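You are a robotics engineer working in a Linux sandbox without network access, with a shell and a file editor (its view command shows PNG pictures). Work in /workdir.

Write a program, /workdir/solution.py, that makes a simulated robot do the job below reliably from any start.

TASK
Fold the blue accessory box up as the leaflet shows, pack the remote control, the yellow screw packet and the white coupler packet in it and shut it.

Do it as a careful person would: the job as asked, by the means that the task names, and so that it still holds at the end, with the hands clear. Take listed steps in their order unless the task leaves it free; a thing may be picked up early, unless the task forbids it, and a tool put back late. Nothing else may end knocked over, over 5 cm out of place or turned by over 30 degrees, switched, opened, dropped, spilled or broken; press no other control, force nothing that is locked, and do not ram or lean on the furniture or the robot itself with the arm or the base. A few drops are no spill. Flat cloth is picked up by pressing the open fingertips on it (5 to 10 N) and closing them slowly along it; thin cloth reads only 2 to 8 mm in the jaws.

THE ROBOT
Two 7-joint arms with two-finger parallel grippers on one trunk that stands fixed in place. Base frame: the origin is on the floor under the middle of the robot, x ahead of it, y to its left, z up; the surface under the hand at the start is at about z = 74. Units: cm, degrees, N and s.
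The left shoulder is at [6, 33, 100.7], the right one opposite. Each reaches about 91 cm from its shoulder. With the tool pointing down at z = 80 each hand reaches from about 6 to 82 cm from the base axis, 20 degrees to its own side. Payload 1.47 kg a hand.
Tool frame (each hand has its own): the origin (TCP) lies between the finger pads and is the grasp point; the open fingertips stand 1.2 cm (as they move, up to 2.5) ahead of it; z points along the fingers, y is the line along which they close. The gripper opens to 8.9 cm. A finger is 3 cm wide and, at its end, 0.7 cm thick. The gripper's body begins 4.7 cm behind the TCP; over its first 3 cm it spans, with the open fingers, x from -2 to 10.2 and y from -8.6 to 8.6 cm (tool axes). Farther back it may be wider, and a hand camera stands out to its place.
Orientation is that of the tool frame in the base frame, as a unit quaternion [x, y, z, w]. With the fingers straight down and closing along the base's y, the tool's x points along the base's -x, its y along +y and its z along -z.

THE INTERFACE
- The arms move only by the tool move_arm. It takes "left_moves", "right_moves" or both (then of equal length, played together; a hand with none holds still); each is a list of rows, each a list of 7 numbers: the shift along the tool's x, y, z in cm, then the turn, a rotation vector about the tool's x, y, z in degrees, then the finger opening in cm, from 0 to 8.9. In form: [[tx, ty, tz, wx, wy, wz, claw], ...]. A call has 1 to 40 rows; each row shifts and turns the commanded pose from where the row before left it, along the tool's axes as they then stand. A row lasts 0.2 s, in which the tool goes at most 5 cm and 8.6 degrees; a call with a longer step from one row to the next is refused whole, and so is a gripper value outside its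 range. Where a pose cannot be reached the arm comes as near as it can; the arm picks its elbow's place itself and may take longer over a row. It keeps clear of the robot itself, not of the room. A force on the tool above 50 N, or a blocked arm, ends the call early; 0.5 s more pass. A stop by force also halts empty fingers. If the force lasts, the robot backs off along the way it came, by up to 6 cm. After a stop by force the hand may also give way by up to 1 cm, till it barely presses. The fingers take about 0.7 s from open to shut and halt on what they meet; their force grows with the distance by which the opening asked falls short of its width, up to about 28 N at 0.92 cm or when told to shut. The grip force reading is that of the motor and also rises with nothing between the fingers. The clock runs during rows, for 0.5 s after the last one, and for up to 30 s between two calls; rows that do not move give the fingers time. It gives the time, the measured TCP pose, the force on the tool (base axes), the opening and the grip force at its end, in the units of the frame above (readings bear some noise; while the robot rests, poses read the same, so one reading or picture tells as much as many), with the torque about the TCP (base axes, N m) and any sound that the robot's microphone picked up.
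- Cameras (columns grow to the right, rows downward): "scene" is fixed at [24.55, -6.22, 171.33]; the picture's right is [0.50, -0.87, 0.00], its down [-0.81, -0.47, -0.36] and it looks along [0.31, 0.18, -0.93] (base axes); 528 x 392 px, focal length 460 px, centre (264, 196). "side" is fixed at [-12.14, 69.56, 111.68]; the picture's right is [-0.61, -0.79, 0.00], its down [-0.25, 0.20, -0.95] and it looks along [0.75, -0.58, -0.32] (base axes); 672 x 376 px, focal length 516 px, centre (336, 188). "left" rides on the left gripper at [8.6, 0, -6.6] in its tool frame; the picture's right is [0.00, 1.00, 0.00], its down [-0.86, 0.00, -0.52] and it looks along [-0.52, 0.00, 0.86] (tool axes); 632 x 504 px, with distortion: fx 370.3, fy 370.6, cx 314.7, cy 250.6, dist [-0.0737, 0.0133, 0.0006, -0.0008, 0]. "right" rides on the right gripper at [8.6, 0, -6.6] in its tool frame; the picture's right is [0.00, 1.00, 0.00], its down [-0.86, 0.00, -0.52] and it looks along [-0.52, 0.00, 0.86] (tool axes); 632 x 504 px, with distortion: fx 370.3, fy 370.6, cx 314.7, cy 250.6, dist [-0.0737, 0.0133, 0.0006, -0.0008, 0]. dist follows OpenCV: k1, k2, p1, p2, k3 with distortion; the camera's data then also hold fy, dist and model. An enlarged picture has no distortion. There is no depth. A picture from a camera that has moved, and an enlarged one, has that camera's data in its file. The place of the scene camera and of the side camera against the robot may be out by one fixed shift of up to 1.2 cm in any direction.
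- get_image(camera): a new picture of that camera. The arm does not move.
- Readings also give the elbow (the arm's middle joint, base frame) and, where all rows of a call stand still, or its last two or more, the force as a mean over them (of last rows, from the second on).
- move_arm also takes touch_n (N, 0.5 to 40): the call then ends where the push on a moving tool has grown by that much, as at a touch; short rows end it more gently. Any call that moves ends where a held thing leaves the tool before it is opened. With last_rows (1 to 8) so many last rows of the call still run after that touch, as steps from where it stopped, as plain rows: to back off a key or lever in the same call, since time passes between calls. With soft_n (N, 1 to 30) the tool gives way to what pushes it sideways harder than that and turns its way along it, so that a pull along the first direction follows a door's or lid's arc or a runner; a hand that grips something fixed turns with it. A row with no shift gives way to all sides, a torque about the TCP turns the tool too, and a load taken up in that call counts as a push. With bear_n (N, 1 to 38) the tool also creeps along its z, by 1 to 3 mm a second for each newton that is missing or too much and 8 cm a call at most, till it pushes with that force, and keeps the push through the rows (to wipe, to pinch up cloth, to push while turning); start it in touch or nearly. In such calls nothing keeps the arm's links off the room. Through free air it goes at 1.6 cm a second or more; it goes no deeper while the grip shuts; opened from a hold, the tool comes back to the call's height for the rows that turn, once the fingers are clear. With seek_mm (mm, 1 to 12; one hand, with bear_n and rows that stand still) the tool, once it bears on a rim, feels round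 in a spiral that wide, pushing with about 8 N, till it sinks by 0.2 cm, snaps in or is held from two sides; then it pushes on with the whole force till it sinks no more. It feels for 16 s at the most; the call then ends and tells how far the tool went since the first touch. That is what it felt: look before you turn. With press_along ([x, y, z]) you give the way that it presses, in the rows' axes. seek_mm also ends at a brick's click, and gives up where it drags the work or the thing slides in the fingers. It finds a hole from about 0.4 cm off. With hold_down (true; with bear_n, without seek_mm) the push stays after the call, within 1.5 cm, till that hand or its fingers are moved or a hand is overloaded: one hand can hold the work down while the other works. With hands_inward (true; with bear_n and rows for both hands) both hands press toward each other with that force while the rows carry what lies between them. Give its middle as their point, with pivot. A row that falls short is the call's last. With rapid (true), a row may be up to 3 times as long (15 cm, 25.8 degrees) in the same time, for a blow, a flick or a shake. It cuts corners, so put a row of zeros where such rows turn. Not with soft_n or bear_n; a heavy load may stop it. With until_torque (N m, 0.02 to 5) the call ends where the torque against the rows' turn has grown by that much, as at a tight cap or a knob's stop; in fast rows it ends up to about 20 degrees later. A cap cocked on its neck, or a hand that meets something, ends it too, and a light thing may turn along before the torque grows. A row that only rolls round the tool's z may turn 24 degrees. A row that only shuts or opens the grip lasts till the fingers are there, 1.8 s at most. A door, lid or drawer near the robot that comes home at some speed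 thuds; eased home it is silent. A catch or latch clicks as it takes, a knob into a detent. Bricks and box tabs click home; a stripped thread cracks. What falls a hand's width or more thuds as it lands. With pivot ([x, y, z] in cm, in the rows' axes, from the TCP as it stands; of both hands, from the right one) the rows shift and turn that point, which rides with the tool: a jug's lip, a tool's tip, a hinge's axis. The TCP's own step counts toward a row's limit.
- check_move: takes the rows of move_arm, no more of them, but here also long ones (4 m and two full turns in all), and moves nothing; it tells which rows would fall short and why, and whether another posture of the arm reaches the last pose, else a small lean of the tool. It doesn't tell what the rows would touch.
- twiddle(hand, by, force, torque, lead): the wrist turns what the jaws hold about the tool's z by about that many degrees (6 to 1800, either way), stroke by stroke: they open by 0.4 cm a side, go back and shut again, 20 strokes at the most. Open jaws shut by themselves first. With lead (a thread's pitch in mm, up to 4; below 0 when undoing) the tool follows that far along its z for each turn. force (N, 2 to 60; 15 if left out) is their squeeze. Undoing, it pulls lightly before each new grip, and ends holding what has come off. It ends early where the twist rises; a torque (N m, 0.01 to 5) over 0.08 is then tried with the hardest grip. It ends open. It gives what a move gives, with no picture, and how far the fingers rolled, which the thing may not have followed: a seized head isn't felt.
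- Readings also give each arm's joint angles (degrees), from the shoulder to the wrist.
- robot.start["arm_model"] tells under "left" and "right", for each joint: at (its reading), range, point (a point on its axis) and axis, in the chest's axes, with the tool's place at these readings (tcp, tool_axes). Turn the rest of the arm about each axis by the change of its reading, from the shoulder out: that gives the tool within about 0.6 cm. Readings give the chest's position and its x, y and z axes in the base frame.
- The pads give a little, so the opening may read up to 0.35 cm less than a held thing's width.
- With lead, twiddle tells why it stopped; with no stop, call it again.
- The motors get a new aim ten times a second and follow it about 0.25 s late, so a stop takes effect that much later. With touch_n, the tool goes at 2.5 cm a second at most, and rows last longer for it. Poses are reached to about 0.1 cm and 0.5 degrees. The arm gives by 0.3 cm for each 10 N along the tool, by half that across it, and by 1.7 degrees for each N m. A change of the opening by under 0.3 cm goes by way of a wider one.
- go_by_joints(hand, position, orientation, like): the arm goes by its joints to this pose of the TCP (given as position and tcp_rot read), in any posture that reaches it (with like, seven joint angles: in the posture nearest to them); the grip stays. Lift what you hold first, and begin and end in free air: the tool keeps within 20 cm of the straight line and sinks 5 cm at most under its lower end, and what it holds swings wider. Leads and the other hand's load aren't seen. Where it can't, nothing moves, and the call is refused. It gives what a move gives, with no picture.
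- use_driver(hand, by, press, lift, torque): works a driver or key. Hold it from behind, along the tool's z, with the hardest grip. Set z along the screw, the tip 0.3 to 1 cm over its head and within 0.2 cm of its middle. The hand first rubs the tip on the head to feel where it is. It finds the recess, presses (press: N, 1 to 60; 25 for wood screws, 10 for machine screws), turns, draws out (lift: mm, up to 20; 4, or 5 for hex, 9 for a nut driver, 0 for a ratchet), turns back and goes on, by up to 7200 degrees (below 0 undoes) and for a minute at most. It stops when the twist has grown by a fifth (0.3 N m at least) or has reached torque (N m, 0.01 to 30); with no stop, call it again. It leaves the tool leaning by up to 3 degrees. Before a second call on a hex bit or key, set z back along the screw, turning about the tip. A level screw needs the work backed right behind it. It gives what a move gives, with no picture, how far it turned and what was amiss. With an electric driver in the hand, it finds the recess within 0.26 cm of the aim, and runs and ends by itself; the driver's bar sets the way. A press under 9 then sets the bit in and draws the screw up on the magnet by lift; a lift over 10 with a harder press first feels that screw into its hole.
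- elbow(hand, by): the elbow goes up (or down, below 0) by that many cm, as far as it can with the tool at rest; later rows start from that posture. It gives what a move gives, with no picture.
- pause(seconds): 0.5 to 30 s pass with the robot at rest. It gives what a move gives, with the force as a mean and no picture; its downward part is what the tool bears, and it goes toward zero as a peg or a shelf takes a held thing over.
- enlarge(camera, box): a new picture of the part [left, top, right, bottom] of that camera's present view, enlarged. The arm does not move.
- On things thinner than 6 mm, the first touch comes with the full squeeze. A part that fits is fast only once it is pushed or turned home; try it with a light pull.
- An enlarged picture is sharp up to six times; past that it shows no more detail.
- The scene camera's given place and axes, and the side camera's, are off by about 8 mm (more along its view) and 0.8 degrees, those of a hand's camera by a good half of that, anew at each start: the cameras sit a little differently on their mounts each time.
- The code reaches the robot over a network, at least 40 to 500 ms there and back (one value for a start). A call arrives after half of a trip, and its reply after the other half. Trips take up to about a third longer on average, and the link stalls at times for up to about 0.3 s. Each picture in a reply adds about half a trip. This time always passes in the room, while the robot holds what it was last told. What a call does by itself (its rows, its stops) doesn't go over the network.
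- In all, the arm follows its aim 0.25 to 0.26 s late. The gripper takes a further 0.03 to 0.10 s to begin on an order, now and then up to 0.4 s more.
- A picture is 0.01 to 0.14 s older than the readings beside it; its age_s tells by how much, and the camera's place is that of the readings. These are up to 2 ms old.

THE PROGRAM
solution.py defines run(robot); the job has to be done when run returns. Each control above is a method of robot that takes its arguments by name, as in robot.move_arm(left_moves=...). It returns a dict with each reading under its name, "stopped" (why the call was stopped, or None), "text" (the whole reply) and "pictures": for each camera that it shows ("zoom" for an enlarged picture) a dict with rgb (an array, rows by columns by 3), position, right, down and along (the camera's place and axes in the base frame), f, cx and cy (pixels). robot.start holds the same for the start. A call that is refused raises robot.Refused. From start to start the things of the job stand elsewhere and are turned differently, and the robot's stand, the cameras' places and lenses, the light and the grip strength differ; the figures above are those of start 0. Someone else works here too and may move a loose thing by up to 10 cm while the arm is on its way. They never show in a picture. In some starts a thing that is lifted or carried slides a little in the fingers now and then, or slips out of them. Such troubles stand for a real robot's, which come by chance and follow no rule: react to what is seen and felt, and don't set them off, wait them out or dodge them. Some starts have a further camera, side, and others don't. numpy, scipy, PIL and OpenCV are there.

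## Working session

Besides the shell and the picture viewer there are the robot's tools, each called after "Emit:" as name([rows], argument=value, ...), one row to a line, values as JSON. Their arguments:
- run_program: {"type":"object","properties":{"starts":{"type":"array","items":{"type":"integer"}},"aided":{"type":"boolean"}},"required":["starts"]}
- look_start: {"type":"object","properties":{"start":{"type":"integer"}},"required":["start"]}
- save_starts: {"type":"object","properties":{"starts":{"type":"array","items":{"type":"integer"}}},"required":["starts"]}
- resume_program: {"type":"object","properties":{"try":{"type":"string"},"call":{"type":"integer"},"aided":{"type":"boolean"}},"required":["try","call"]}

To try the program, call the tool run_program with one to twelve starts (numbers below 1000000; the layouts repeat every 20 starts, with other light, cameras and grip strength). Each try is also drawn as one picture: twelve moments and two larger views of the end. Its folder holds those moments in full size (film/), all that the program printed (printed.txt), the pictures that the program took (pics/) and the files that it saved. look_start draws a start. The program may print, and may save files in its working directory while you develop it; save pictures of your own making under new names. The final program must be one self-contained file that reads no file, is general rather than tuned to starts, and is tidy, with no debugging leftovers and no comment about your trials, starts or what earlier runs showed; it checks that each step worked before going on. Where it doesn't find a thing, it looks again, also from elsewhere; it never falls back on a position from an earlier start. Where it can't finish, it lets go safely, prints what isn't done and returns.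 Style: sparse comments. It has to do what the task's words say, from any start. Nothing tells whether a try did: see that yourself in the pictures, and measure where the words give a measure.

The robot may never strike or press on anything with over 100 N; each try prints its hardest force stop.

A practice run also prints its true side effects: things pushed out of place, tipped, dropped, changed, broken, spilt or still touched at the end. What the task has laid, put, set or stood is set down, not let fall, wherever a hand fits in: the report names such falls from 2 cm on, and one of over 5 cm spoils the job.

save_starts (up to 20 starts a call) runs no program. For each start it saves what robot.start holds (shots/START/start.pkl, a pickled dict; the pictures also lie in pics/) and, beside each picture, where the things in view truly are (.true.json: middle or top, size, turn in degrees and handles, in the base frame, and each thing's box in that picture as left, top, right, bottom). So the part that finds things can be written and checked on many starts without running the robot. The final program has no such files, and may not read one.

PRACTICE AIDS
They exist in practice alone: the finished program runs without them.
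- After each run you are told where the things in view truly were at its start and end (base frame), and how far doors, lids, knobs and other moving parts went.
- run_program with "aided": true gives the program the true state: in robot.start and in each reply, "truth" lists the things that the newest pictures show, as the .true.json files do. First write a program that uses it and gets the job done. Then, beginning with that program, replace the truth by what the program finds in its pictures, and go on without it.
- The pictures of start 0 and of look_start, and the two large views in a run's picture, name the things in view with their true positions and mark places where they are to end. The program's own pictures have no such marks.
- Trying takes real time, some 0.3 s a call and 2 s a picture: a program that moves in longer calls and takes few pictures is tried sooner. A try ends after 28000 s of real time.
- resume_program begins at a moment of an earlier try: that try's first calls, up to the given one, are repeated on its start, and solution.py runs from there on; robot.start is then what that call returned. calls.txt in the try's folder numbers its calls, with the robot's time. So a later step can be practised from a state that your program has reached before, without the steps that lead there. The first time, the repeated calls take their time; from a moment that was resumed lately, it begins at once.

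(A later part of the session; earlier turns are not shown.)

```bash
cd /workdir && cat p0.py && cat p1.py
```

```text
import re
from contextlib import suppress

import cv2
import numpy as np
from scipy.spatial.transform import Rotation as Rot

X, Y, Z = np.eye(3)
HAND = {1: 'left', -1: 'right'}
TABLE = 74.0
CARD, HALF_U, HALF_V = 0.3, 6.15, 9.83
FRONT_H, BACK_H, LID = 7.25, 7.3, 11.95
FINGER, RIB, STIFF = 0.7, 1.4, 16
HOME = {1: [38, 46, 103], -1: [40, -30, 103]}
LENS = np.array([8.6, 0, -6.6])
GOODS = {'yellow screw packet': (7.0, 4.6, 1.6), 'white coupler packet': (8.4, 4.2, 1.7), 'remote control': (11.0, 4.0, 1.6)}


def sin(a): return np.sin(np.radians(a))
def cos(a): return np.cos(np.radians(a))
def unit(a): return np.asarray(a, float) / np.linalg.norm(a)
def rot(axis, deg): return Rot.from_rotvec(unit(axis) * deg, degrees=True).as_matrix()


def tip_reach(gap):
    a = np.linspace(0, 0.85, 50)
    gaps = 2 * (0.8997 + 3.5465 * np.cos(a) - 4.2039 * np.sin(a))
    return float(np.interp(-gap, -gaps, 1.2 + 3.5465 * np.sin(a) + 4.2039 * (np.cos(a) - 1)))


def tool_axes(az, lean):
    down = np.array([[cos(az), sin(az), 0], [sin(az), -cos(az), 0], [0, 0, -1]])
    return Rot.from_rotvec([-lean[1], lean[0], 0], degrees=True).as_matrix() @ down


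def tool_angles(R, mid):
    up = -R[:, 2]
    lean = up[:2] / max(np.hypot(*up[:2]), 1e-9) * np.degrees(np.arctan2(np.hypot(*up[:2]), up[2]))
    x = Rot.from_rotvec([lean[1], -lean[0], 0], degrees=True).apply(R[:, 0])
    return (np.degrees(np.arctan2(x[1], x[0])) - mid + 180) % 360 + mid - 180, lean


def pose(point, az, lean=(0, 0), gap=0.0, toward=None, by=0.0):
    """Fingertip centre, azimuth of the camera, lean and opening. With toward, the place of the
    fingertips that lies by that much along the closing line goes to the point."""
    p = np.array(point, float)
    if toward is not None:
        y = tool_axes(az, lean)[:, 1]
        p -= y * by * np.sign(y @ toward)
    return np.array([*p, az, *lean, gap], float)


def moved(q, du=0.0, dv=0.0, dz=0.0, z=None, gap=None):
    q = q + [du, dv, dz, 0, 0, 0, 0]
    q[2] = q[2] if z is None else z
    q[6] = q[6] if gap is None else gap
    return q


def drawn_back(q, by, gap=None):
    return moved(q, *(-by * tool_axes(q[3], q[4:6])[:, 2]), gap=gap)


def turned(q, point, axis, deg):
    R = rot(axis, deg)
    az, lean = tool_angles(R @ tool_axes(q[3], q[4:6]), q[3])
    return pose(point + R @ (q[:3] - point), az, lean, q[6])


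def mirror(az, side):
    return az if side > 0 else 360 - az


def peek(target, az, lean, distance, gap=8.9):
    """The hand's pose from which its camera sees the target, clear of the fingers."""
    return pose(target - tool_axes(az, lean) @ (LENS + distance * unit([-0.4, 0, 0.92]) - tip_reach(gap) * Z), az, lean, gap)


class GiveUp(Exception):
    pass


def blank():
    """Each panel's parent and outline; the outline's closing edge is the crease to the parent."""
    def across(*half):
        return [*half, *[(u, -v) for u, v in half[::-1]]]

    def along(s, *half):
        return [*[(u, s * v) for u, v in half], *[(-u, s * v) for u, v in half[::-1]]]

    ear = [(6.52, 9.5), (6.58, 15.13), (11.65, 15.13), (13, 12.7), (13.24, 9.5)]
    wing = [(13.7, 8.7), (13.8, 9.3), (14.35, 10.97), (15.6, 12.6), (17.1, 13.9), (18.85, 15.03), (22.48, 15.03), (24.75, 8.7)]
    panels = {'floor': (None, across((-6.15, 9.83), (6.15, 9.83))),
              'front': ('floor', across((-6.15, 9.5), (-13.4, 9.5))),
              'back': ('floor', across((6.15, 9.5), (13.45, 9.5))),
              'lid': ('back', across((13.45, 8.7), (25.4, 8.7))),
              'flap': ('lid', across((25.4, 8.27), (30, 8.22), (31.4, 7.65), (32.03, 6.4)))}
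    for s, side in HAND.items():
        panels[side + ' front ear'] = 'front', [(-u, s * v) for u, v in ear]
        panels[side + ' back ear'] = 'back', [(u, s * v) for u, v in ear]
        panels[side + ' wing'] = 'lid', [(u, s * v) for u, v in wing]
        panels[side + ' outer'] = 'floor', along(s, (6.25, 9.83), (6.25, 17.14))
        panels[side + ' rim'] = side + ' outer', along(s, (5.85, 17.14), (5.85, 17.8))
        panels[side + ' inner'] = side + ' rim', along(s, (5.85, 17.8), (5.57, 24.81))
    return panels


class Card:
    """The blank as a tree of convex slabs. Its state is x, y, yaw and a fold angle for each panel."""

    def __init__(self):
        panels = blank()
        self.names = list(panels)
        self.parents = [self.names.index(parent or 'floor') for parent, _ in panels.values()]
        self.outlines = [np.pad(outline, ((0, 0), (0, 1))) for _, outline in panels.values()]
        self.planes, self.painted = np.zeros((len(panels), 10, 4)), np.ones((len(panels), 10), bool)
        self.planes[:] = 0, 0, 1, CARD / 2
        self.planes[:, 9, 2] = -1
        self.hinges, marks = [], []
        for i, outline in enumerate(self.outlines):
            for k, (a, b) in enumerate(zip(outline, np.roll(outline, -1, 0))):
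                out = unit(np.cross(b - a, Z))
                out *= np.sign(out @ (a - outline.mean(0)))
                self.planes[i, k] = *out, out @ a
                beyond = ((a + b) / 2 + 0.05 * out)[:2]
                self.painted[i, k] = any(cv2.pointPolygonTest(np.float32(o[:, :2]), beyond, False) > 0 for o in self.outlines)
                n = max(1, round(np.linalg.norm(b - a) / 0.8))
                marks += [[i, *(a + (b - a) * (j + 0.5) / n + face * Z), *unit(b - a)] for j in range(n) for face in (CARD / 2, -CARD / 2)]
            self.hinges.append(np.cross(Z, out))
        marks = np.array(marks)
        self.owner, self.marks, self.tangents = marks[:, 0].astype(int), marks[:, 1:4], marks[:, 4:]

    def frames(self, state):
        R, t = [rot(Z, state[2])], [np.array([*state[:2], TABLE + CARD / 2])]
        folds = Rot.from_rotvec(self.hinges * state[3:, None], degrees=True).as_matrix()
        for parent, outline, fold in list(zip(self.parents, self.outlines, folds))[1:]:
            R.append(R[parent] @ fold)
            t.append(t[parent] + (R[parent] - R[-1]) @ outline[0])
        return np.array(R), np.array(t)

    def points(self, state, which=slice(None)):
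        R, t = self.frames(state)
        return np.einsum('nij,nj->ni', R[self.owner[which]], self.marks[which]) + t[self.owner[which]]

    def cast(self, R, t, eye, rays):
        """The depth at which each ray first meets the card, and whether the card is blue there."""
        normals = np.einsum('pij,pkj->pki', R, self.planes[..., :3])
        room = self.planes[..., 3] + np.einsum('pki,pi->pk', normals, t - eye)
        slope = (np.float32(rays) @ np.float32(normals.reshape(-1, 3).T)).reshape(len(rays), *room.shape) + np.float32(1e-9)
        depth = np.float32(room) / slope
        enter, leave = np.where(slope < 0, depth, 0), np.where(slope > 0, depth, np.inf).min(2)
        hits = np.where(enter.max(2) < leave, enter.max(2), np.inf)
        n, panel = np.arange(len(rays)), hits.argmin(1)
        return hits[n, panel], self.painted[panel, enter[n, panel].argmax(1)] & np.isfinite(hits[n, panel])

    def match(self, state, view, offset, reach, which=None):
        """Pairs the marks that should lie on a border of the blue with the nearest such border in the picture."""
        R, t = self.frames(state)
        eye, axes = view.frame(offset)
        points = self.points(state)
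        px, depth = view.project(points, offset)
        wanted = (depth > 5) & (px > 3).all(1) & (px < view.size - 4).all(1)
        i = np.flatnonzero(wanted if which is None else wanted & which)
        step = view.project(points[i] + 0.1 * np.einsum('nij,nj->ni', R[self.owner[i]], self.tangents[i]), offset)[0] - px[i]
        normal = step[:, ::-1] * [1, -1] / (np.linalg.norm(step, axis=1, keepdims=True) + 1e-9)
        (d0, blue0), (d1, blue1) = [self.cast(R, t, eye, view.rays(px[i] + k * normal, axes)) for k in (-0.3, 0.3)]
        keep = (blue0 != blue1) & (np.minimum(d0, d1) > depth[i] - 0.5)
        i, normal = i[keep], (normal * np.where(blue0, 1, -1)[:, None])[keep]
        scale = depth[i] / view.f
        offsets = np.maximum(reach / scale, 2)[:, None] * np.linspace(-1, 1, 41)
        blue = view.sample(view.blue, px[i, None] + offsets[..., None] * normal[:, None])
        a, b = blue[:, :-1], blue[:, 1:]
        with np.errstate(all='ignore'):
            crossing = np.where((a > 0) & (b <= 0), offsets[:, :-1] + np.diff(offsets) * a / (a - b), np.inf)
        shift = crossing[np.arange(len(i)), np.abs(crossing).argmin(1)]
        found = np.isfinite(shift)
        i, normal, scale, shift = i[found], normal[found], scale[found], shift[found]
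        tint = view.sample(view.tint, px[i, None] + (shift[:, None] + np.arange(-3, 4))[..., None] * normal[:, None])
        fall = np.nan_to_num(np.diff(tint)).clip(None, -1e-3) ** 2
        shift += fall @ np.arange(-2.5, 3) / fall.sum(1)
        return i, normal * scale[:, None], px[i] + shift[:, None] * normal, np.r_[shift * scale, np.full((~found).sum(), np.inf)]


class View:
    def __init__(self, camera, picture):
        self.camera, self.f, self.centre = camera, picture['f'], np.array([picture['cx'], picture['cy']]) - 0.5
        self.position = np.array(picture['position'], float)
        self.axes = np.column_stack([picture['right'], picture['down'], picture['along']])
        rgb = np.float32(picture['rgb'])
        if 'dist' in picture:
            K = [np.array([[self.f, 0, self.centre[0]], [0, fy, self.centre[1]], [0, 0, 1]]) for fy in (picture['fy'], self.f)]
            rgb = cv2.undistort(rgb, K[0], np.array(picture['dist'], float), None, K[1])
        self.rgb, self.size = cv2.GaussianBlur(rgb, (0, 0), 0.6), np.array(rgb.shape[1::-1])
        r, g, b = np.moveaxis(self.rgb, 2, 0)
        self.blue = np.minimum(b - r, 2.5 * (b - g)) / (r + g + b + 40) - 0.08
        self.tint = b - r

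    def frame(self, offset):
        return self.position + self.axes @ offset[:3], self.axes @ Rot.from_rotvec(offset[3:], degrees=True).as_matrix()

    def project(self, points, offset):
        eye, axes = self.frame(offset)
        p = (points - eye) @ axes
        return self.centre + self.f * p[..., :2] / np.maximum(p[..., 2:], 1e-3), p[..., 2]

    def rays(self, px, axes):
        return np.pad((px - self.centre) / self.f, ((0, 0), (0, 1)), constant_values=1) @ axes.T

    def sample(self, image, px):
        if not px.size:
            return np.zeros(px.shape[:2] + image.shape[2:])
        return cv2.remap(image, np.float32(px), None, cv2.INTER_LINEAR, borderValue=(np.nan,) * 3)


CAMERAS = ['scene', 'left', 'right']
MOUNT_SPREAD = [[1, 1, 1.5, 0.8, 0.8, 0.8]] + 2 * [[0.4, 0.4, 0.4, 0.45, 0.45, 0.45]]


class Tracker:
    """Keeps the card's state and the cameras' mounting errors, fitted to pictures."""

    def __init__(self):
        self.card = Card()
        self.state, self.offsets = np.zeros(3 + len(self.card.names)), np.zeros((3, 6))

    def index(self, panel):
        return 3 + self.card.names.index(panel)

    def __getitem__(self, panel):
        return self.state[self.index(panel)]

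    def __setitem__(self, panel, angle):
        self.state[self.index(panel)] = angle

    def set(self, angles):
        for panel, angle in angles.items():
            self[panel] = angle

    def offset(self, view):
        return self.offsets[CAMERAS.index(view.camera)]

    def share(self, views, state):
        """The part of the expected borders that the pictures show."""
        misses = np.concatenate([self.card.match(state, v, self.offset(v), 0.3)[3] for v in views])
        return np.mean(np.abs(np.r_[misses, 1]) < 0.2)

    def search(self, view):
        """Slides and turns the card's silhouette over a plan view of the blue."""
        grid = np.stack([*np.meshgrid(np.arange(0, 110, 0.5), np.arange(-50, 70, 0.5)), np.full((240, 220), TABLE)], -1)
        blue = np.float32(view.sample(view.blue, view.project(grid, self.offset(view))[0]) > 0)
        eye, best = view.frame(self.offset(view))[0], (-np.inf,)
        for yaw in range(-60, 61, 3):
            shape = np.zeros((141, 141), np.float32)
            for outline, R, t in zip(self.card.outlines, *self.card.frames(np.r_[self.state[:2], yaw, self.state[3:]])):
                p = outline @ R.T + t - eye
                p = (eye + p * (TABLE - eye[2]) / p[:, 2:])[:, :2] - self.state[:2]
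                cv2.fillPoly(shape, [np.int32(np.round(2 * p + 70))], 1)
            score = cv2.filter2D(blue, -1, 2 * shape - cv2.dilate(shape, np.ones((7, 7))), borderType=cv2.BORDER_CONSTANT) / shape.sum()
            best = max(best, (score.max(), *grid.reshape(-1, 3)[score.argmax(), :2], yaw))
        if best[0] > 0.3:
            self.state[:3] = best[1:]
        return best[0] > 0.3

    def sweep(self, views, panel, angles):
        """Takes the angle of a panel that the pictures support best."""
        riders = [self.card.names.index(panel)]
        for i, parent in enumerate(self.card.parents):
            riders += [i] * (parent in riders)

        def support(angle):
            self[panel] = angle
            misses = [self.card.match(self.state, v, self.offset(v), 0.4, np.isin(self.card.owner, riders))[3] for v in views]
            return np.clip(1 - (np.concatenate(misses) / 0.4) ** 2, 0, 1).sum()
        self[panel] = max(angles, key=support)

    def fit(self, views, spread, reach=1.0, calibrate=False):
        """Robust Gauss-Newton fit; spread tells how far each part of the state may be off."""
        n = len(self.state)
        spread = np.r_[spread, np.ravel(MOUNT_SPREAD) * calibrate]
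        prior = np.r_[self.state, np.zeros(self.offsets.size)]
        free = np.flatnonzero(spread)
        for reach in np.r_[np.geomspace(reach, 0.25, 6), 0.25]:
            pairs = [(v, *self.card.match(self.state, v, self.offset(v), reach)[:3]) for v in views]

            def misses(x):
                points, offsets = self.card.points(x[:n]), x[n:].reshape(3, 6)
                return np.concatenate([((v.project(points[i], offsets[CAMERAS.index(v.camera)])[0] - px) * normal).sum(1)
                                       for v, i, normal, px in pairs])
            x = np.r_[self.state, self.offsets.ravel()]
            r = misses(x)
            J = np.column_stack([(misses(x + 1e-3 * np.eye(len(x))[k]) - r) / 1e-3 for k in free])
            change = np.zeros(len(free))
            for k in (1, 0.5, 0.3):
                w = 1 / ((r + J @ change) ** 2 + (k * reach) ** 2) / 4
                H = J.T @ (J * w[:, None]) + np.diag(spread[free] ** -2.0)
                change = np.linalg.solve(H, (prior - x)[free] / spread[free] ** 2 - J.T @ (w * r))
            x[free] += change
            self.state, self.offsets = x[:n], x[n:].reshape(3, 6)
        self.shares = [self.share([v], self.state) for v in views]
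        return min(self.shares) if calibrate else max(self.shares)

    def candidates(self, view, name, near, radius, z):
        """Places and directions where a plan view roughly looks like one of the goods."""
        length, width, height = GOODS[name]
        steps = np.arange(-radius - 7, radius + 7, 1 / 3)
        plan = steps + 1j * steps[:, None]
        grid = np.stack([plan.real + near[0], plan.imag + near[1], np.full(plan.shape, z + height)], -1)
        rgb = np.log(np.nan_to_num(view.sample(view.rgb, view.project(grid, self.offset(view))[0]), nan=100) + 10)
        grey = cv2.GaussianBlur(rgb[..., 1] - rgb[..., 2] if 'yellow' in name else rgb.min(2), (0, 0), 0.6)
        patch, scores = (np.arange(-19, 20) + 1j * np.arange(-19, 20)[:, None]) / 3, []
        for az in range(0, 360, 8):
            p = patch * np.exp(-1j * np.radians(az))
            out = np.maximum(abs(p.real) - length / 2, abs(p.imag) - width / 2)
            weight = out < 0.9 * ('packet' in name)
            weight = weight / weight.sum()
            pattern = cv2.GaussianBlur(np.where(out < 0, print_of(name, p), -0.7), (0, 0), 0.6)
            pattern -= (pattern * weight).sum()
            spread = (cv2.filter2D(grey ** 2, -1, weight) - cv2.filter2D(grey, -1, weight) ** 2).clip(0.003)
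            scores.append(cv2.filter2D(grey, -1, pattern * weight) / np.sqrt(spread * (pattern ** 2 * weight).sum()))
        score = np.max(scores, 0) * (abs(plan) < radius)
        for _ in range(6):
            best = np.unravel_index(score.argmax(), score.shape)
            if score[best] > 0.3:
                yield *grid[best][:2], z, 8 * np.argmax(scores, 0)[best]
            score[abs(plan - plan[best]) < 1] = 0

    def settle(self, view, name, x, y, z, az, floors, shift, turn):
        """Moves the print and outline of one of the goods to where they match best."""
        length, width, height = GOODS[name]
        k = np.linspace(-1, 1, 7)
        tries = np.stack(np.meshgrid(x + shift * k, y + shift * k, floors, az + turn * k[::2]), -1).reshape(-1, 4)

        def sampled(p):
            p = p * np.exp(1j * np.radians(tries[:, 3:]))
            p = np.stack([p.real + tries[:, :1], p.imag + tries[:, 1:2], 0 * p.real + tries[:, 2:3] + height], -1)
            return np.log(view.sample(view.rgb, view.project(p, self.offset(view))[0]) + 10)

        border = np.array([[[t * length + 0.5j * s * width, 1j * s], [0.5 * s * length + 1j * t * width, s]]
                           for t in np.linspace(-0.42, 0.42, 10) for s in (1, -1)]).reshape(-1, 2)
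        blur = max(0.1, shift / 5)
        score = np.nan_to_num(np.linalg.norm(sampled(border @ [1, blur]) - sampled(border @ [1, -blur]), axis=2)).clip(0, 0.5).mean(1)
        face = length * np.linspace(-0.48, 0.48, 42) + 1j * width * np.linspace(-0.48, 0.48, 21)[:, None]
        grey = sampled(face.ravel())[..., 1].reshape(-1, *face.shape)
        grey[np.isnan(grey)] = np.nanmean(np.r_[grey.ravel(), 4])
        pair = [a.reshape(-1, 7, 3, 21, 2).mean((2, 4)) for a in (grey, print_of(name, face))]
        for axis in ((1, 2), 2):
            a, b = [c - c.mean(axis, keepdims=True) for c in pair]
            score += (a * b).sum((1, 2)) / np.sqrt((a ** 2 + 1e-3).sum((1, 2)) * (b ** 2).sum())
        return score.max(), *tries[score.argmax()]

    def find(self, view, name, near, radius, floors):
        """Middle of the underside and direction of one of the goods, lying level on one of the floors."""
        fits = [self.settle(view, name, *place, floors, 0.6, 6) for place in self.candidates(view, name, near, radius, floors[0])]
        score, x, y, z, az = max(fits, default=np.zeros(5))
        self.quality = np.sort([f[0] for f in fits] + [0, 0])[:-3:-1]
        if score < 1.45:
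            return None
        return np.array(self.settle(view, name, x, y, z, az, floors, 0.2, 1.5)[1:])


def print_of(name, p):
    """The brightness of the top of one of the goods at places given as complex numbers."""
    length, width, _ = GOODS[name]
    a, b = p.real, p.imag
    if 'remote' in name:
        keys = (np.hypot((a + 0.25) % 1.1 - 0.55, (b + 0.55) % 1.1 - 0.55) < 0.28) & (abs(a + 2.45) < 2.2) & (abs(b) < 1.6)
        return 1.0 * (keys | (abs(abs(p - 1.5) - 0.85) < 0.35)) - 0.7 * ((abs(a) > 5.15) | (abs(b) > 1.7))
    b_band = abs(b - width / 2 + 0.78)
    return 0.5 * ((abs(a) < 1.4) & (b_band < 0.3)) - ((abs(a) < length / 2 - 0.2) & (b_band < 0.6)) - 0.3 * ((abs(a) < 1.5) & (abs(b + 0.45) < 0.7))
```

```bash
cd /workdir && cat p2.py && cat dev.py && cat solution.py
```

```text
def in_rows(paths, step, turn):
    """Cuts the hands' paths into an equal number of short steps."""
    track = {s: [] for s in paths}
    for i in range(1, max(map(len, paths.values()))):
        legs = {s: (path[min(i - 1, len(path) - 1)], path[min(i, len(path) - 1)]) for s, path in paths.items()}
        n = 1
        for a, b in legs.values():
            way, angle = np.linalg.norm((b - a)[:3]), abs(b[3] - a[3]) + np.linalg.norm((b - a)[4:6])
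            n = max(n, way / step, angle / turn, (way + abs(tip_reach(b[6]) - tip_reach(a[6]))) / 4.4)
        n = int(np.ceil(n - 1e-6))
        for s, (a, b) in legs.items():
            for k in range(1, n + 1):
                q = a + (b - a) * k / n
                # The gripper takes smaller changes by way of a wider opening.
                if abs(b[6] - a[6]) < 0.31 * n:
                    q[6] = a[6] + np.clip(b[6] - a[6], -0.31 * k, 0.31 * k)
                track[s].append(q)
    return track


class Arms:
    """Moves the fingertips through poses given in the box's frame: u to the lid, v to the left, z up from the table."""

    def __init__(self, robot):
        self.robot, self.last, self.clicks = robot, robot.start, 0
        self.origin, self.axes = TABLE * Z, np.eye(3)
        self.p, self.R, self.gap, self.adrift = {}, {}, {}, {}
        for s in HAND:
            self.sync(s)
            gap = self.opening(s)
            self.gap[s] = min(gap, 8.9) if gap > 0.1 else 0.0

    def local(self, point):
        return self.axes.T @ (point - self.origin)

    def sync(self, s):
        self.p[s] = np.array(self.last[HAND[s] + '_position'], float)
        self.R[s] = Rot.from_quat(self.last[HAND[s] + '_tcp_rot']).as_matrix()
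        self.adrift[s] = False

    def opening(self, s):
        return self.last[HAND[s] + '_finger_gap']

    def force(self, s):
        return self.axes.T @ self.last.get(HAND[s] + '_mean force', self.last[HAND[s] + '_ft_force'])

    def at(self, s, measured=False):
        p, R, gap = self.p[s], self.R[s], self.gap[s]
        if measured:
            p, gap = self.last[HAND[s] + '_position'], self.opening(s)
            R = Rot.from_quat(self.last[HAND[s] + '_tcp_rot']).as_matrix()
        az, lean = tool_angles(self.axes.T @ R, 180 + 140 * s)
        return pose(self.local(p + R[:, 2] * tip_reach(gap)), az, lean, gap)

    def row(self, s, q):
        R = self.axes @ tool_axes(q[3], q[4:6])
        p = self.origin + self.axes @ q[:3] - R[:, 2] * tip_reach(q[6])
        row = [*(self.R[s].T @ (p - self.p[s])), *Rot.from_matrix(self.R[s].T @ R).as_rotvec(degrees=True), np.clip(q[6], 0, 8.9)]
        self.p[s], self.R[s], self.gap[s] = p, R, row[6]
        return [round(float(x), 5) for x in row]

    def go(self, paths, step=3.5, turn=8.0, rest=0, holding=False, **options):
        track = in_rows({s: np.vstack([self.at(s), *np.atleast_2d(path)]) for s, path in paths.items()}, step, turn)
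        track = {s: rows + rows[-1:] * rest for s, rows in track.items()}
        for first in range(0, max(map(len, track.values())), 40):
            moves = {HAND[s] + '_moves': [self.row(s, q) for q in rows[first:first + 40]] for s, rows in track.items()}
            self.last = self.robot.move_arm(**moves, **options)
            self.clicks += str(self.last.get('heard')).count('click')
            stop = self.last['stopped'] or ''
            failed = stop or 'out of reach' in self.last['text']
            if failed or 'bear_n' in options:
                for s in track:
                    self.sync(s)
                    self.adrift[s] = True
            # Card that springs off a finger counts as a lost thing, too.
            if 'left the tool' in stop and not holding:
                first += int((re.findall(r'row (\d+)', stop) or [40])[0])
                return self.go({s: rows[first:] or rows[-1:] for s, rows in track.items()}, step, turn, **options)
            if failed:
                return False
        return True

    def free(self, paths, **options):
        """A move that ends in free air, where the commanded pose can be read off again."""
        done = self.go(paths, rest=1, **options)
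        for s in paths:
            if self.adrift[s]:
                self.sync(s)
        return done

    def bear(self, s, force, along, path=None, rows=6, **options):
        along = self.R[s].T @ self.axes @ unit(along)
        return self.go({s: self.at(s) if path is None else path}, rest=rows, bear_n=force,
                       press_along=[float(x) for x in along], **options)

    def reach_height(self, s, z, limit=40):
        """Brings a loaded hand, which gives under its load, to a measured height."""
        for _ in range(5):
            short, force = z - self.at(s, True)[2], self.force(s)[2]
            if abs(short) < 0.06 or (short < 0 and force > limit):
                break
            self.go({s: moved(self.at(s), dz=np.clip(short, -0.3, 0.4) + (short > 0) * max(0, force - 10) / 45)}, step=0.25, rest=2)
        self.sync(s)

    def home(self, s):
        self.last = self.robot.go_by_joints(
            hand=HAND[s], position=HOME[s], like=[0, -27, 0, 132, 0, 75, 0],
            orientation=[float(x) for x in Rot.from_matrix(tool_axes(0, (0, 0))).as_quat()])
        self.sync(s)

    def park(self, s):
        q = self.at(s)
        q = moved(q, z=max(q[2], 13))
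        aside = moved(q, dv=s * max(0, 24 - s * q[1]))
        self.free({s: [q, aside, pose(self.local(HOME[s] - 1.5 * Z), mirror(360, s), gap=q[6])]}, step=4.5)
        self.home(s)

    def lift_off(self, s, z=12):
        goal = moved(self.at(s), z=z)
        self.free({s: goal}) or self.free({s: goal})

    def let_go(self, s, gap=5):
        q = moved(self.at(s), gap=gap)
        self.free({s: [q, moved(q, z=10)]}, step=1.2)

    def hold_down(self, s, u, v, az, gap, lean=(0, 0), force=26, brace=(0, 0)):
        q = pose([u, v, 0.8 + 1.3 * sin(np.hypot(*lean))], az, lean, gap)
        self.free({s: [moved(q, z=max(10, self.at(s)[2])), moved(q, z=3.5), q]})
        self.bear(s, force, -Z, rows=7, hold_down=True)
        slack = np.clip((self.force(s)[:2] + brace) / STIFF, -1.2, 1.2)
        self.bear(s, force, -Z, moved(self.at(s), *slack), rows=2, step=0.25, hold_down=True)


import sys, cv2, pickle, os, time, glob, json; sys.path.insert(0,'/workdir')
from main import *
import main
np.set_printoptions(precision=2, suppress=True, linewidth=200)
KEY={'fw':'front','bw':'back','l':'lid','tf':'flap'}
for c,h in(('l','left'),('r','right')): KEY.update({c+'fe':h+' front ear',c+'be':h+' back ear',c+'lw':h+' wing',c+'ow':h+' outer',c+'wt':h+' rim',c+'iw':h+' inner'})
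def key(n): return ''.join(w[0] for w in n[19:].split())
import builtins
LINES=[]
def print(*a):
    LINES.append(' '.join(map(str,a)))
class Spy:
    def __init__(s,r): s.r=r; s.start=r.start; s.n=0; s.log=[('start',{},{a:b for a,b in r.start.items() if a not in('pictures','truth')})]; s.Refused=r.Refused; s.tr={}; s.pics=[]; s.t0=time.time()
    def __getattr__(s,k):
        f=getattr(s.r,k)
        def g(**kw):
            s.n+=1; o=f(**kw)
            if k not in('get_image','enlarge'):
                s.log.append((k,kw,{a:b for a,b in o.items() if a not in('pictures','truth')},s.n,{(key(t['name']) if 'now' in t else t['name'][:3]):(t['now'] if 'now' in t else [*t['centre'],t['yaw']+90,t['tilt']]) for t in o.get('truth') or [] if 'now' in t or 'centre' in t and t['name'][:3] in('blu','yel','whi','rem')})); s.tr={}
                e=[l for l in o['text'].split('\n') if not l.startswith(('stops so far','t:','left_','right_','chest','left joints','right joints'))]
                if e and 'changed by as much' not in e[0]: print('   >>',s.n,' '.join(e).replace('out of reach, approached as far as the arm can','short').replace('; the commanded pose is now the measured one','').replace('the arm would','')[:150])
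            else:
                p=dict(next(iter(o['pictures'].values()))); p['rgb']=cv2.imencode('.png',p['rgb'])[1]; s.pics.append((kw['camera'],p))
            s.tr.update({t['name']:t for t in o.get('truth') or []})
            return o
        return g
class Dev(Job):
    peep=False; fix=True; quiet=()
    def __init__(s,robot,n0=0):
        r=Spy(robot); r.n=n0; s.rec=[]; s.mem={}
        if 'scene' not in robot.start.get('pictures',{}): r.start=dict(robot.start,pictures=robot.get_image(camera='scene')['pictures'])
        super().__init__(r)
    def true(s):
        T=s.robot.tr; b=T.get('blue accessory box'); A={KEY[key(n)]:t['now'] for n,t in T.items() if 'now' in t and n.startswith('blue')}
        return (np.r_[b['centre'][:2],b['yaw']+90] if b else None),A
    def look(s,*a,**k):
        s.prior=s.seen.state.copy(); s.robot.pics=s.robot.pics[-1:] if k.get('views') else []
        return super().look(*a,**k)
    def note(s,tag,h=None,extra=None):
        o=f'[{s.robot.n}] {tag}:'; S=s.seen; inv={v:k for k,v in KEY.items()}
        if extra is None:
            for k in ([h] if h else HAND): o+=f' {HAND[k][0]}{s.at(k,True)[:3].round(1)} F{s.force(k).round()} g{s.opening(k):.2f}'+(f" {s.last[HAND[k]+'_finger_force']:.0f}N" if s.opening(k)>.1 else '')
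            if s.peep and (s.peep is True or tag in s.peep): s.robot.get_image(camera='scene')
            P,A=s.true(); ch={k:v for k,v in A.items() if abs(v-s.mem.get(k,0))>(0.9 if k in('front','back') else 2.5)}; s.mem.update(ch)
            o+=' '+' '.join(f'{inv[k]}={v:.0f}' for k,v in ch.items())
            if P is not None and abs(P-S.state[:3]).max()>0.6: o+=f' box{(P-S.state[:3]).round(1)}'
            if tag not in s.quiet: print(o)
            return
        P,A=s.true(); T=dict(s.robot.tr)
        s.rec.append(dict(tag=tag,n=s.robot.n,pics=s.robot.pics,truth=T,prior=getattr(s,'prior',None),state=S.state.copy(),offsets=S.offsets.copy(),extra=extra,goods=dict(s.goods),
                          p=dict(s.p),R=dict(s.R),gap=dict(s.gap))); s.robot.pics=[]
        if tag in('look','survey'):
            o+=f' {S.state[:3].round(1)} sh{np.round(S.shares,1)}'
            if P is not None:
                e=S.state[:3]-P; o+=f' e{e.round(2)}'
                if s.fix and (abs(e[:2]).max()>0.6 or abs(e[2])>2): o+=' FIXED'; S.state[:3]=P; s.adopt()
            for k in S.card.names[1:]:
                if k in A and (k in extra or abs(A[k]-S[k])>(2 if k in('front','back') else 5)) or k in extra: o+=f' {inv[k]}={S[k]:.1f}/{A.get(k,np.nan):.0f}'
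                if s.fix and k in A and abs(A[k]-S[k])>(4 if k in('front','back') else 9): o+='!'; S[k]=A[k]
            s.mem.update(A)
        else:
            for name,place,*_ in ([(n,s.goods.get(n)) for n in extra] if tag=='goods' else [extra]):
                t=T.get(name); o+=f' {name[:3]}'
                if place is None: o+=' NONE'
                elif tag in('held','stowed'): o+=f' {s.local(place[:3]).round(2)} az{place[3]-S.state[2]:.0f}'
                if t:
                    g=np.r_[t['centre'][:2],t['foot_top_z'][0],t['yaw']+90]
                    if place is None: o+=str(g)
                    else:
                        e=place-g; e[3]=(e[3]+90)%180-90; o+=f' e{e.round(1)}'
                        if s.fix and tag!='held' and (abs(e[:3]).max()>(2 if tag=='goods' else 0.6) or abs(e[3])>8): o+=' FIXED'; place[:]=g
                    if t['tilt']: o+=f" tilt{t['tilt']}"
        print(o)
    def save(s):
        pickle.dump(s.robot.log,open('log.pkl','wb')); pickle.dump(s.rec,open('rec.pkl','wb')); print('t',s.last['t'],'real',round(time.time()-s.robot.t0))
    def restore(s,run,n):
        r=[x for x in pickle.load(open(glob.glob(f'/workdir/runs/{run}*/rec.pkl')[0],'rb')) if x['n']<=n][-1]
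        s.seen.state,s.seen.offsets,s.goods=r['state'],r['offsets'],r['goods']; s.adopt()
        L=[x for x in pickle.load(open(glob.glob(f'/workdir/runs/{run}*/log.pkl')[0],'rb'))[1:] if x[3]<=n]
        for k in HAND:
            g=[x[1][HAND[k]+'_moves'][-1][6] for x in L if HAND[k]+'_moves' in x[1]]
            if g: s.gap[k]=g[-1]
class Dry(Job):
    def __init__(s,robot):
        super().__init__(robot); s.T=robot.things
        def find(view,name,near,radius,floors):
            t=s.T[name]
            return np.r_[t['centre'][:2],75,t['yaw']+90] if radius>10 else np.r_[near[:2],floors[0],s.seen.state[2]]
        b=s.T['blue accessory box']
        def search(v): s.seen.state[:3]=*b['centre'][:2],b['yaw']+90; return True
        s.slid=lambda *a:0; s.holds=lambda w:True; s.seen.find=find; s.seen.search=search; s.seen.fit=lambda *a,**k:1
    def view(s,c): return None
    def close_up(s,p): return None
    def look(s,*a,**k): s.seen.set(k.get('guesses',[{}])[0]); return 0
    def opening(s,k):
        g=super().opening(k); return 0.2 if g<0.05 else g+1 if sys._getframe(1).f_code.co_name=='pick' else g
    def note(s,tag,*a): s.clicks+=tag=='pressed'
    def land(s,k): pass
def guarded(j,f):
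    try: f()
    except GiveUp as e: print('GIVEUP',e)
    finally:
        if hasattr(j,'save'): j.save(); open('dbg.txt','w').write('\n'.join(LINES)+'\n'); builtins.print('\n'.join(LINES[-3:]))
import sys,os; sys.path.insert(0,'/workdir')
from dev import *
def run(robot):
    j=Dry(robot) if os.environ.get('FAKE') else Dev(robot)
    guarded(j,j.work)
```

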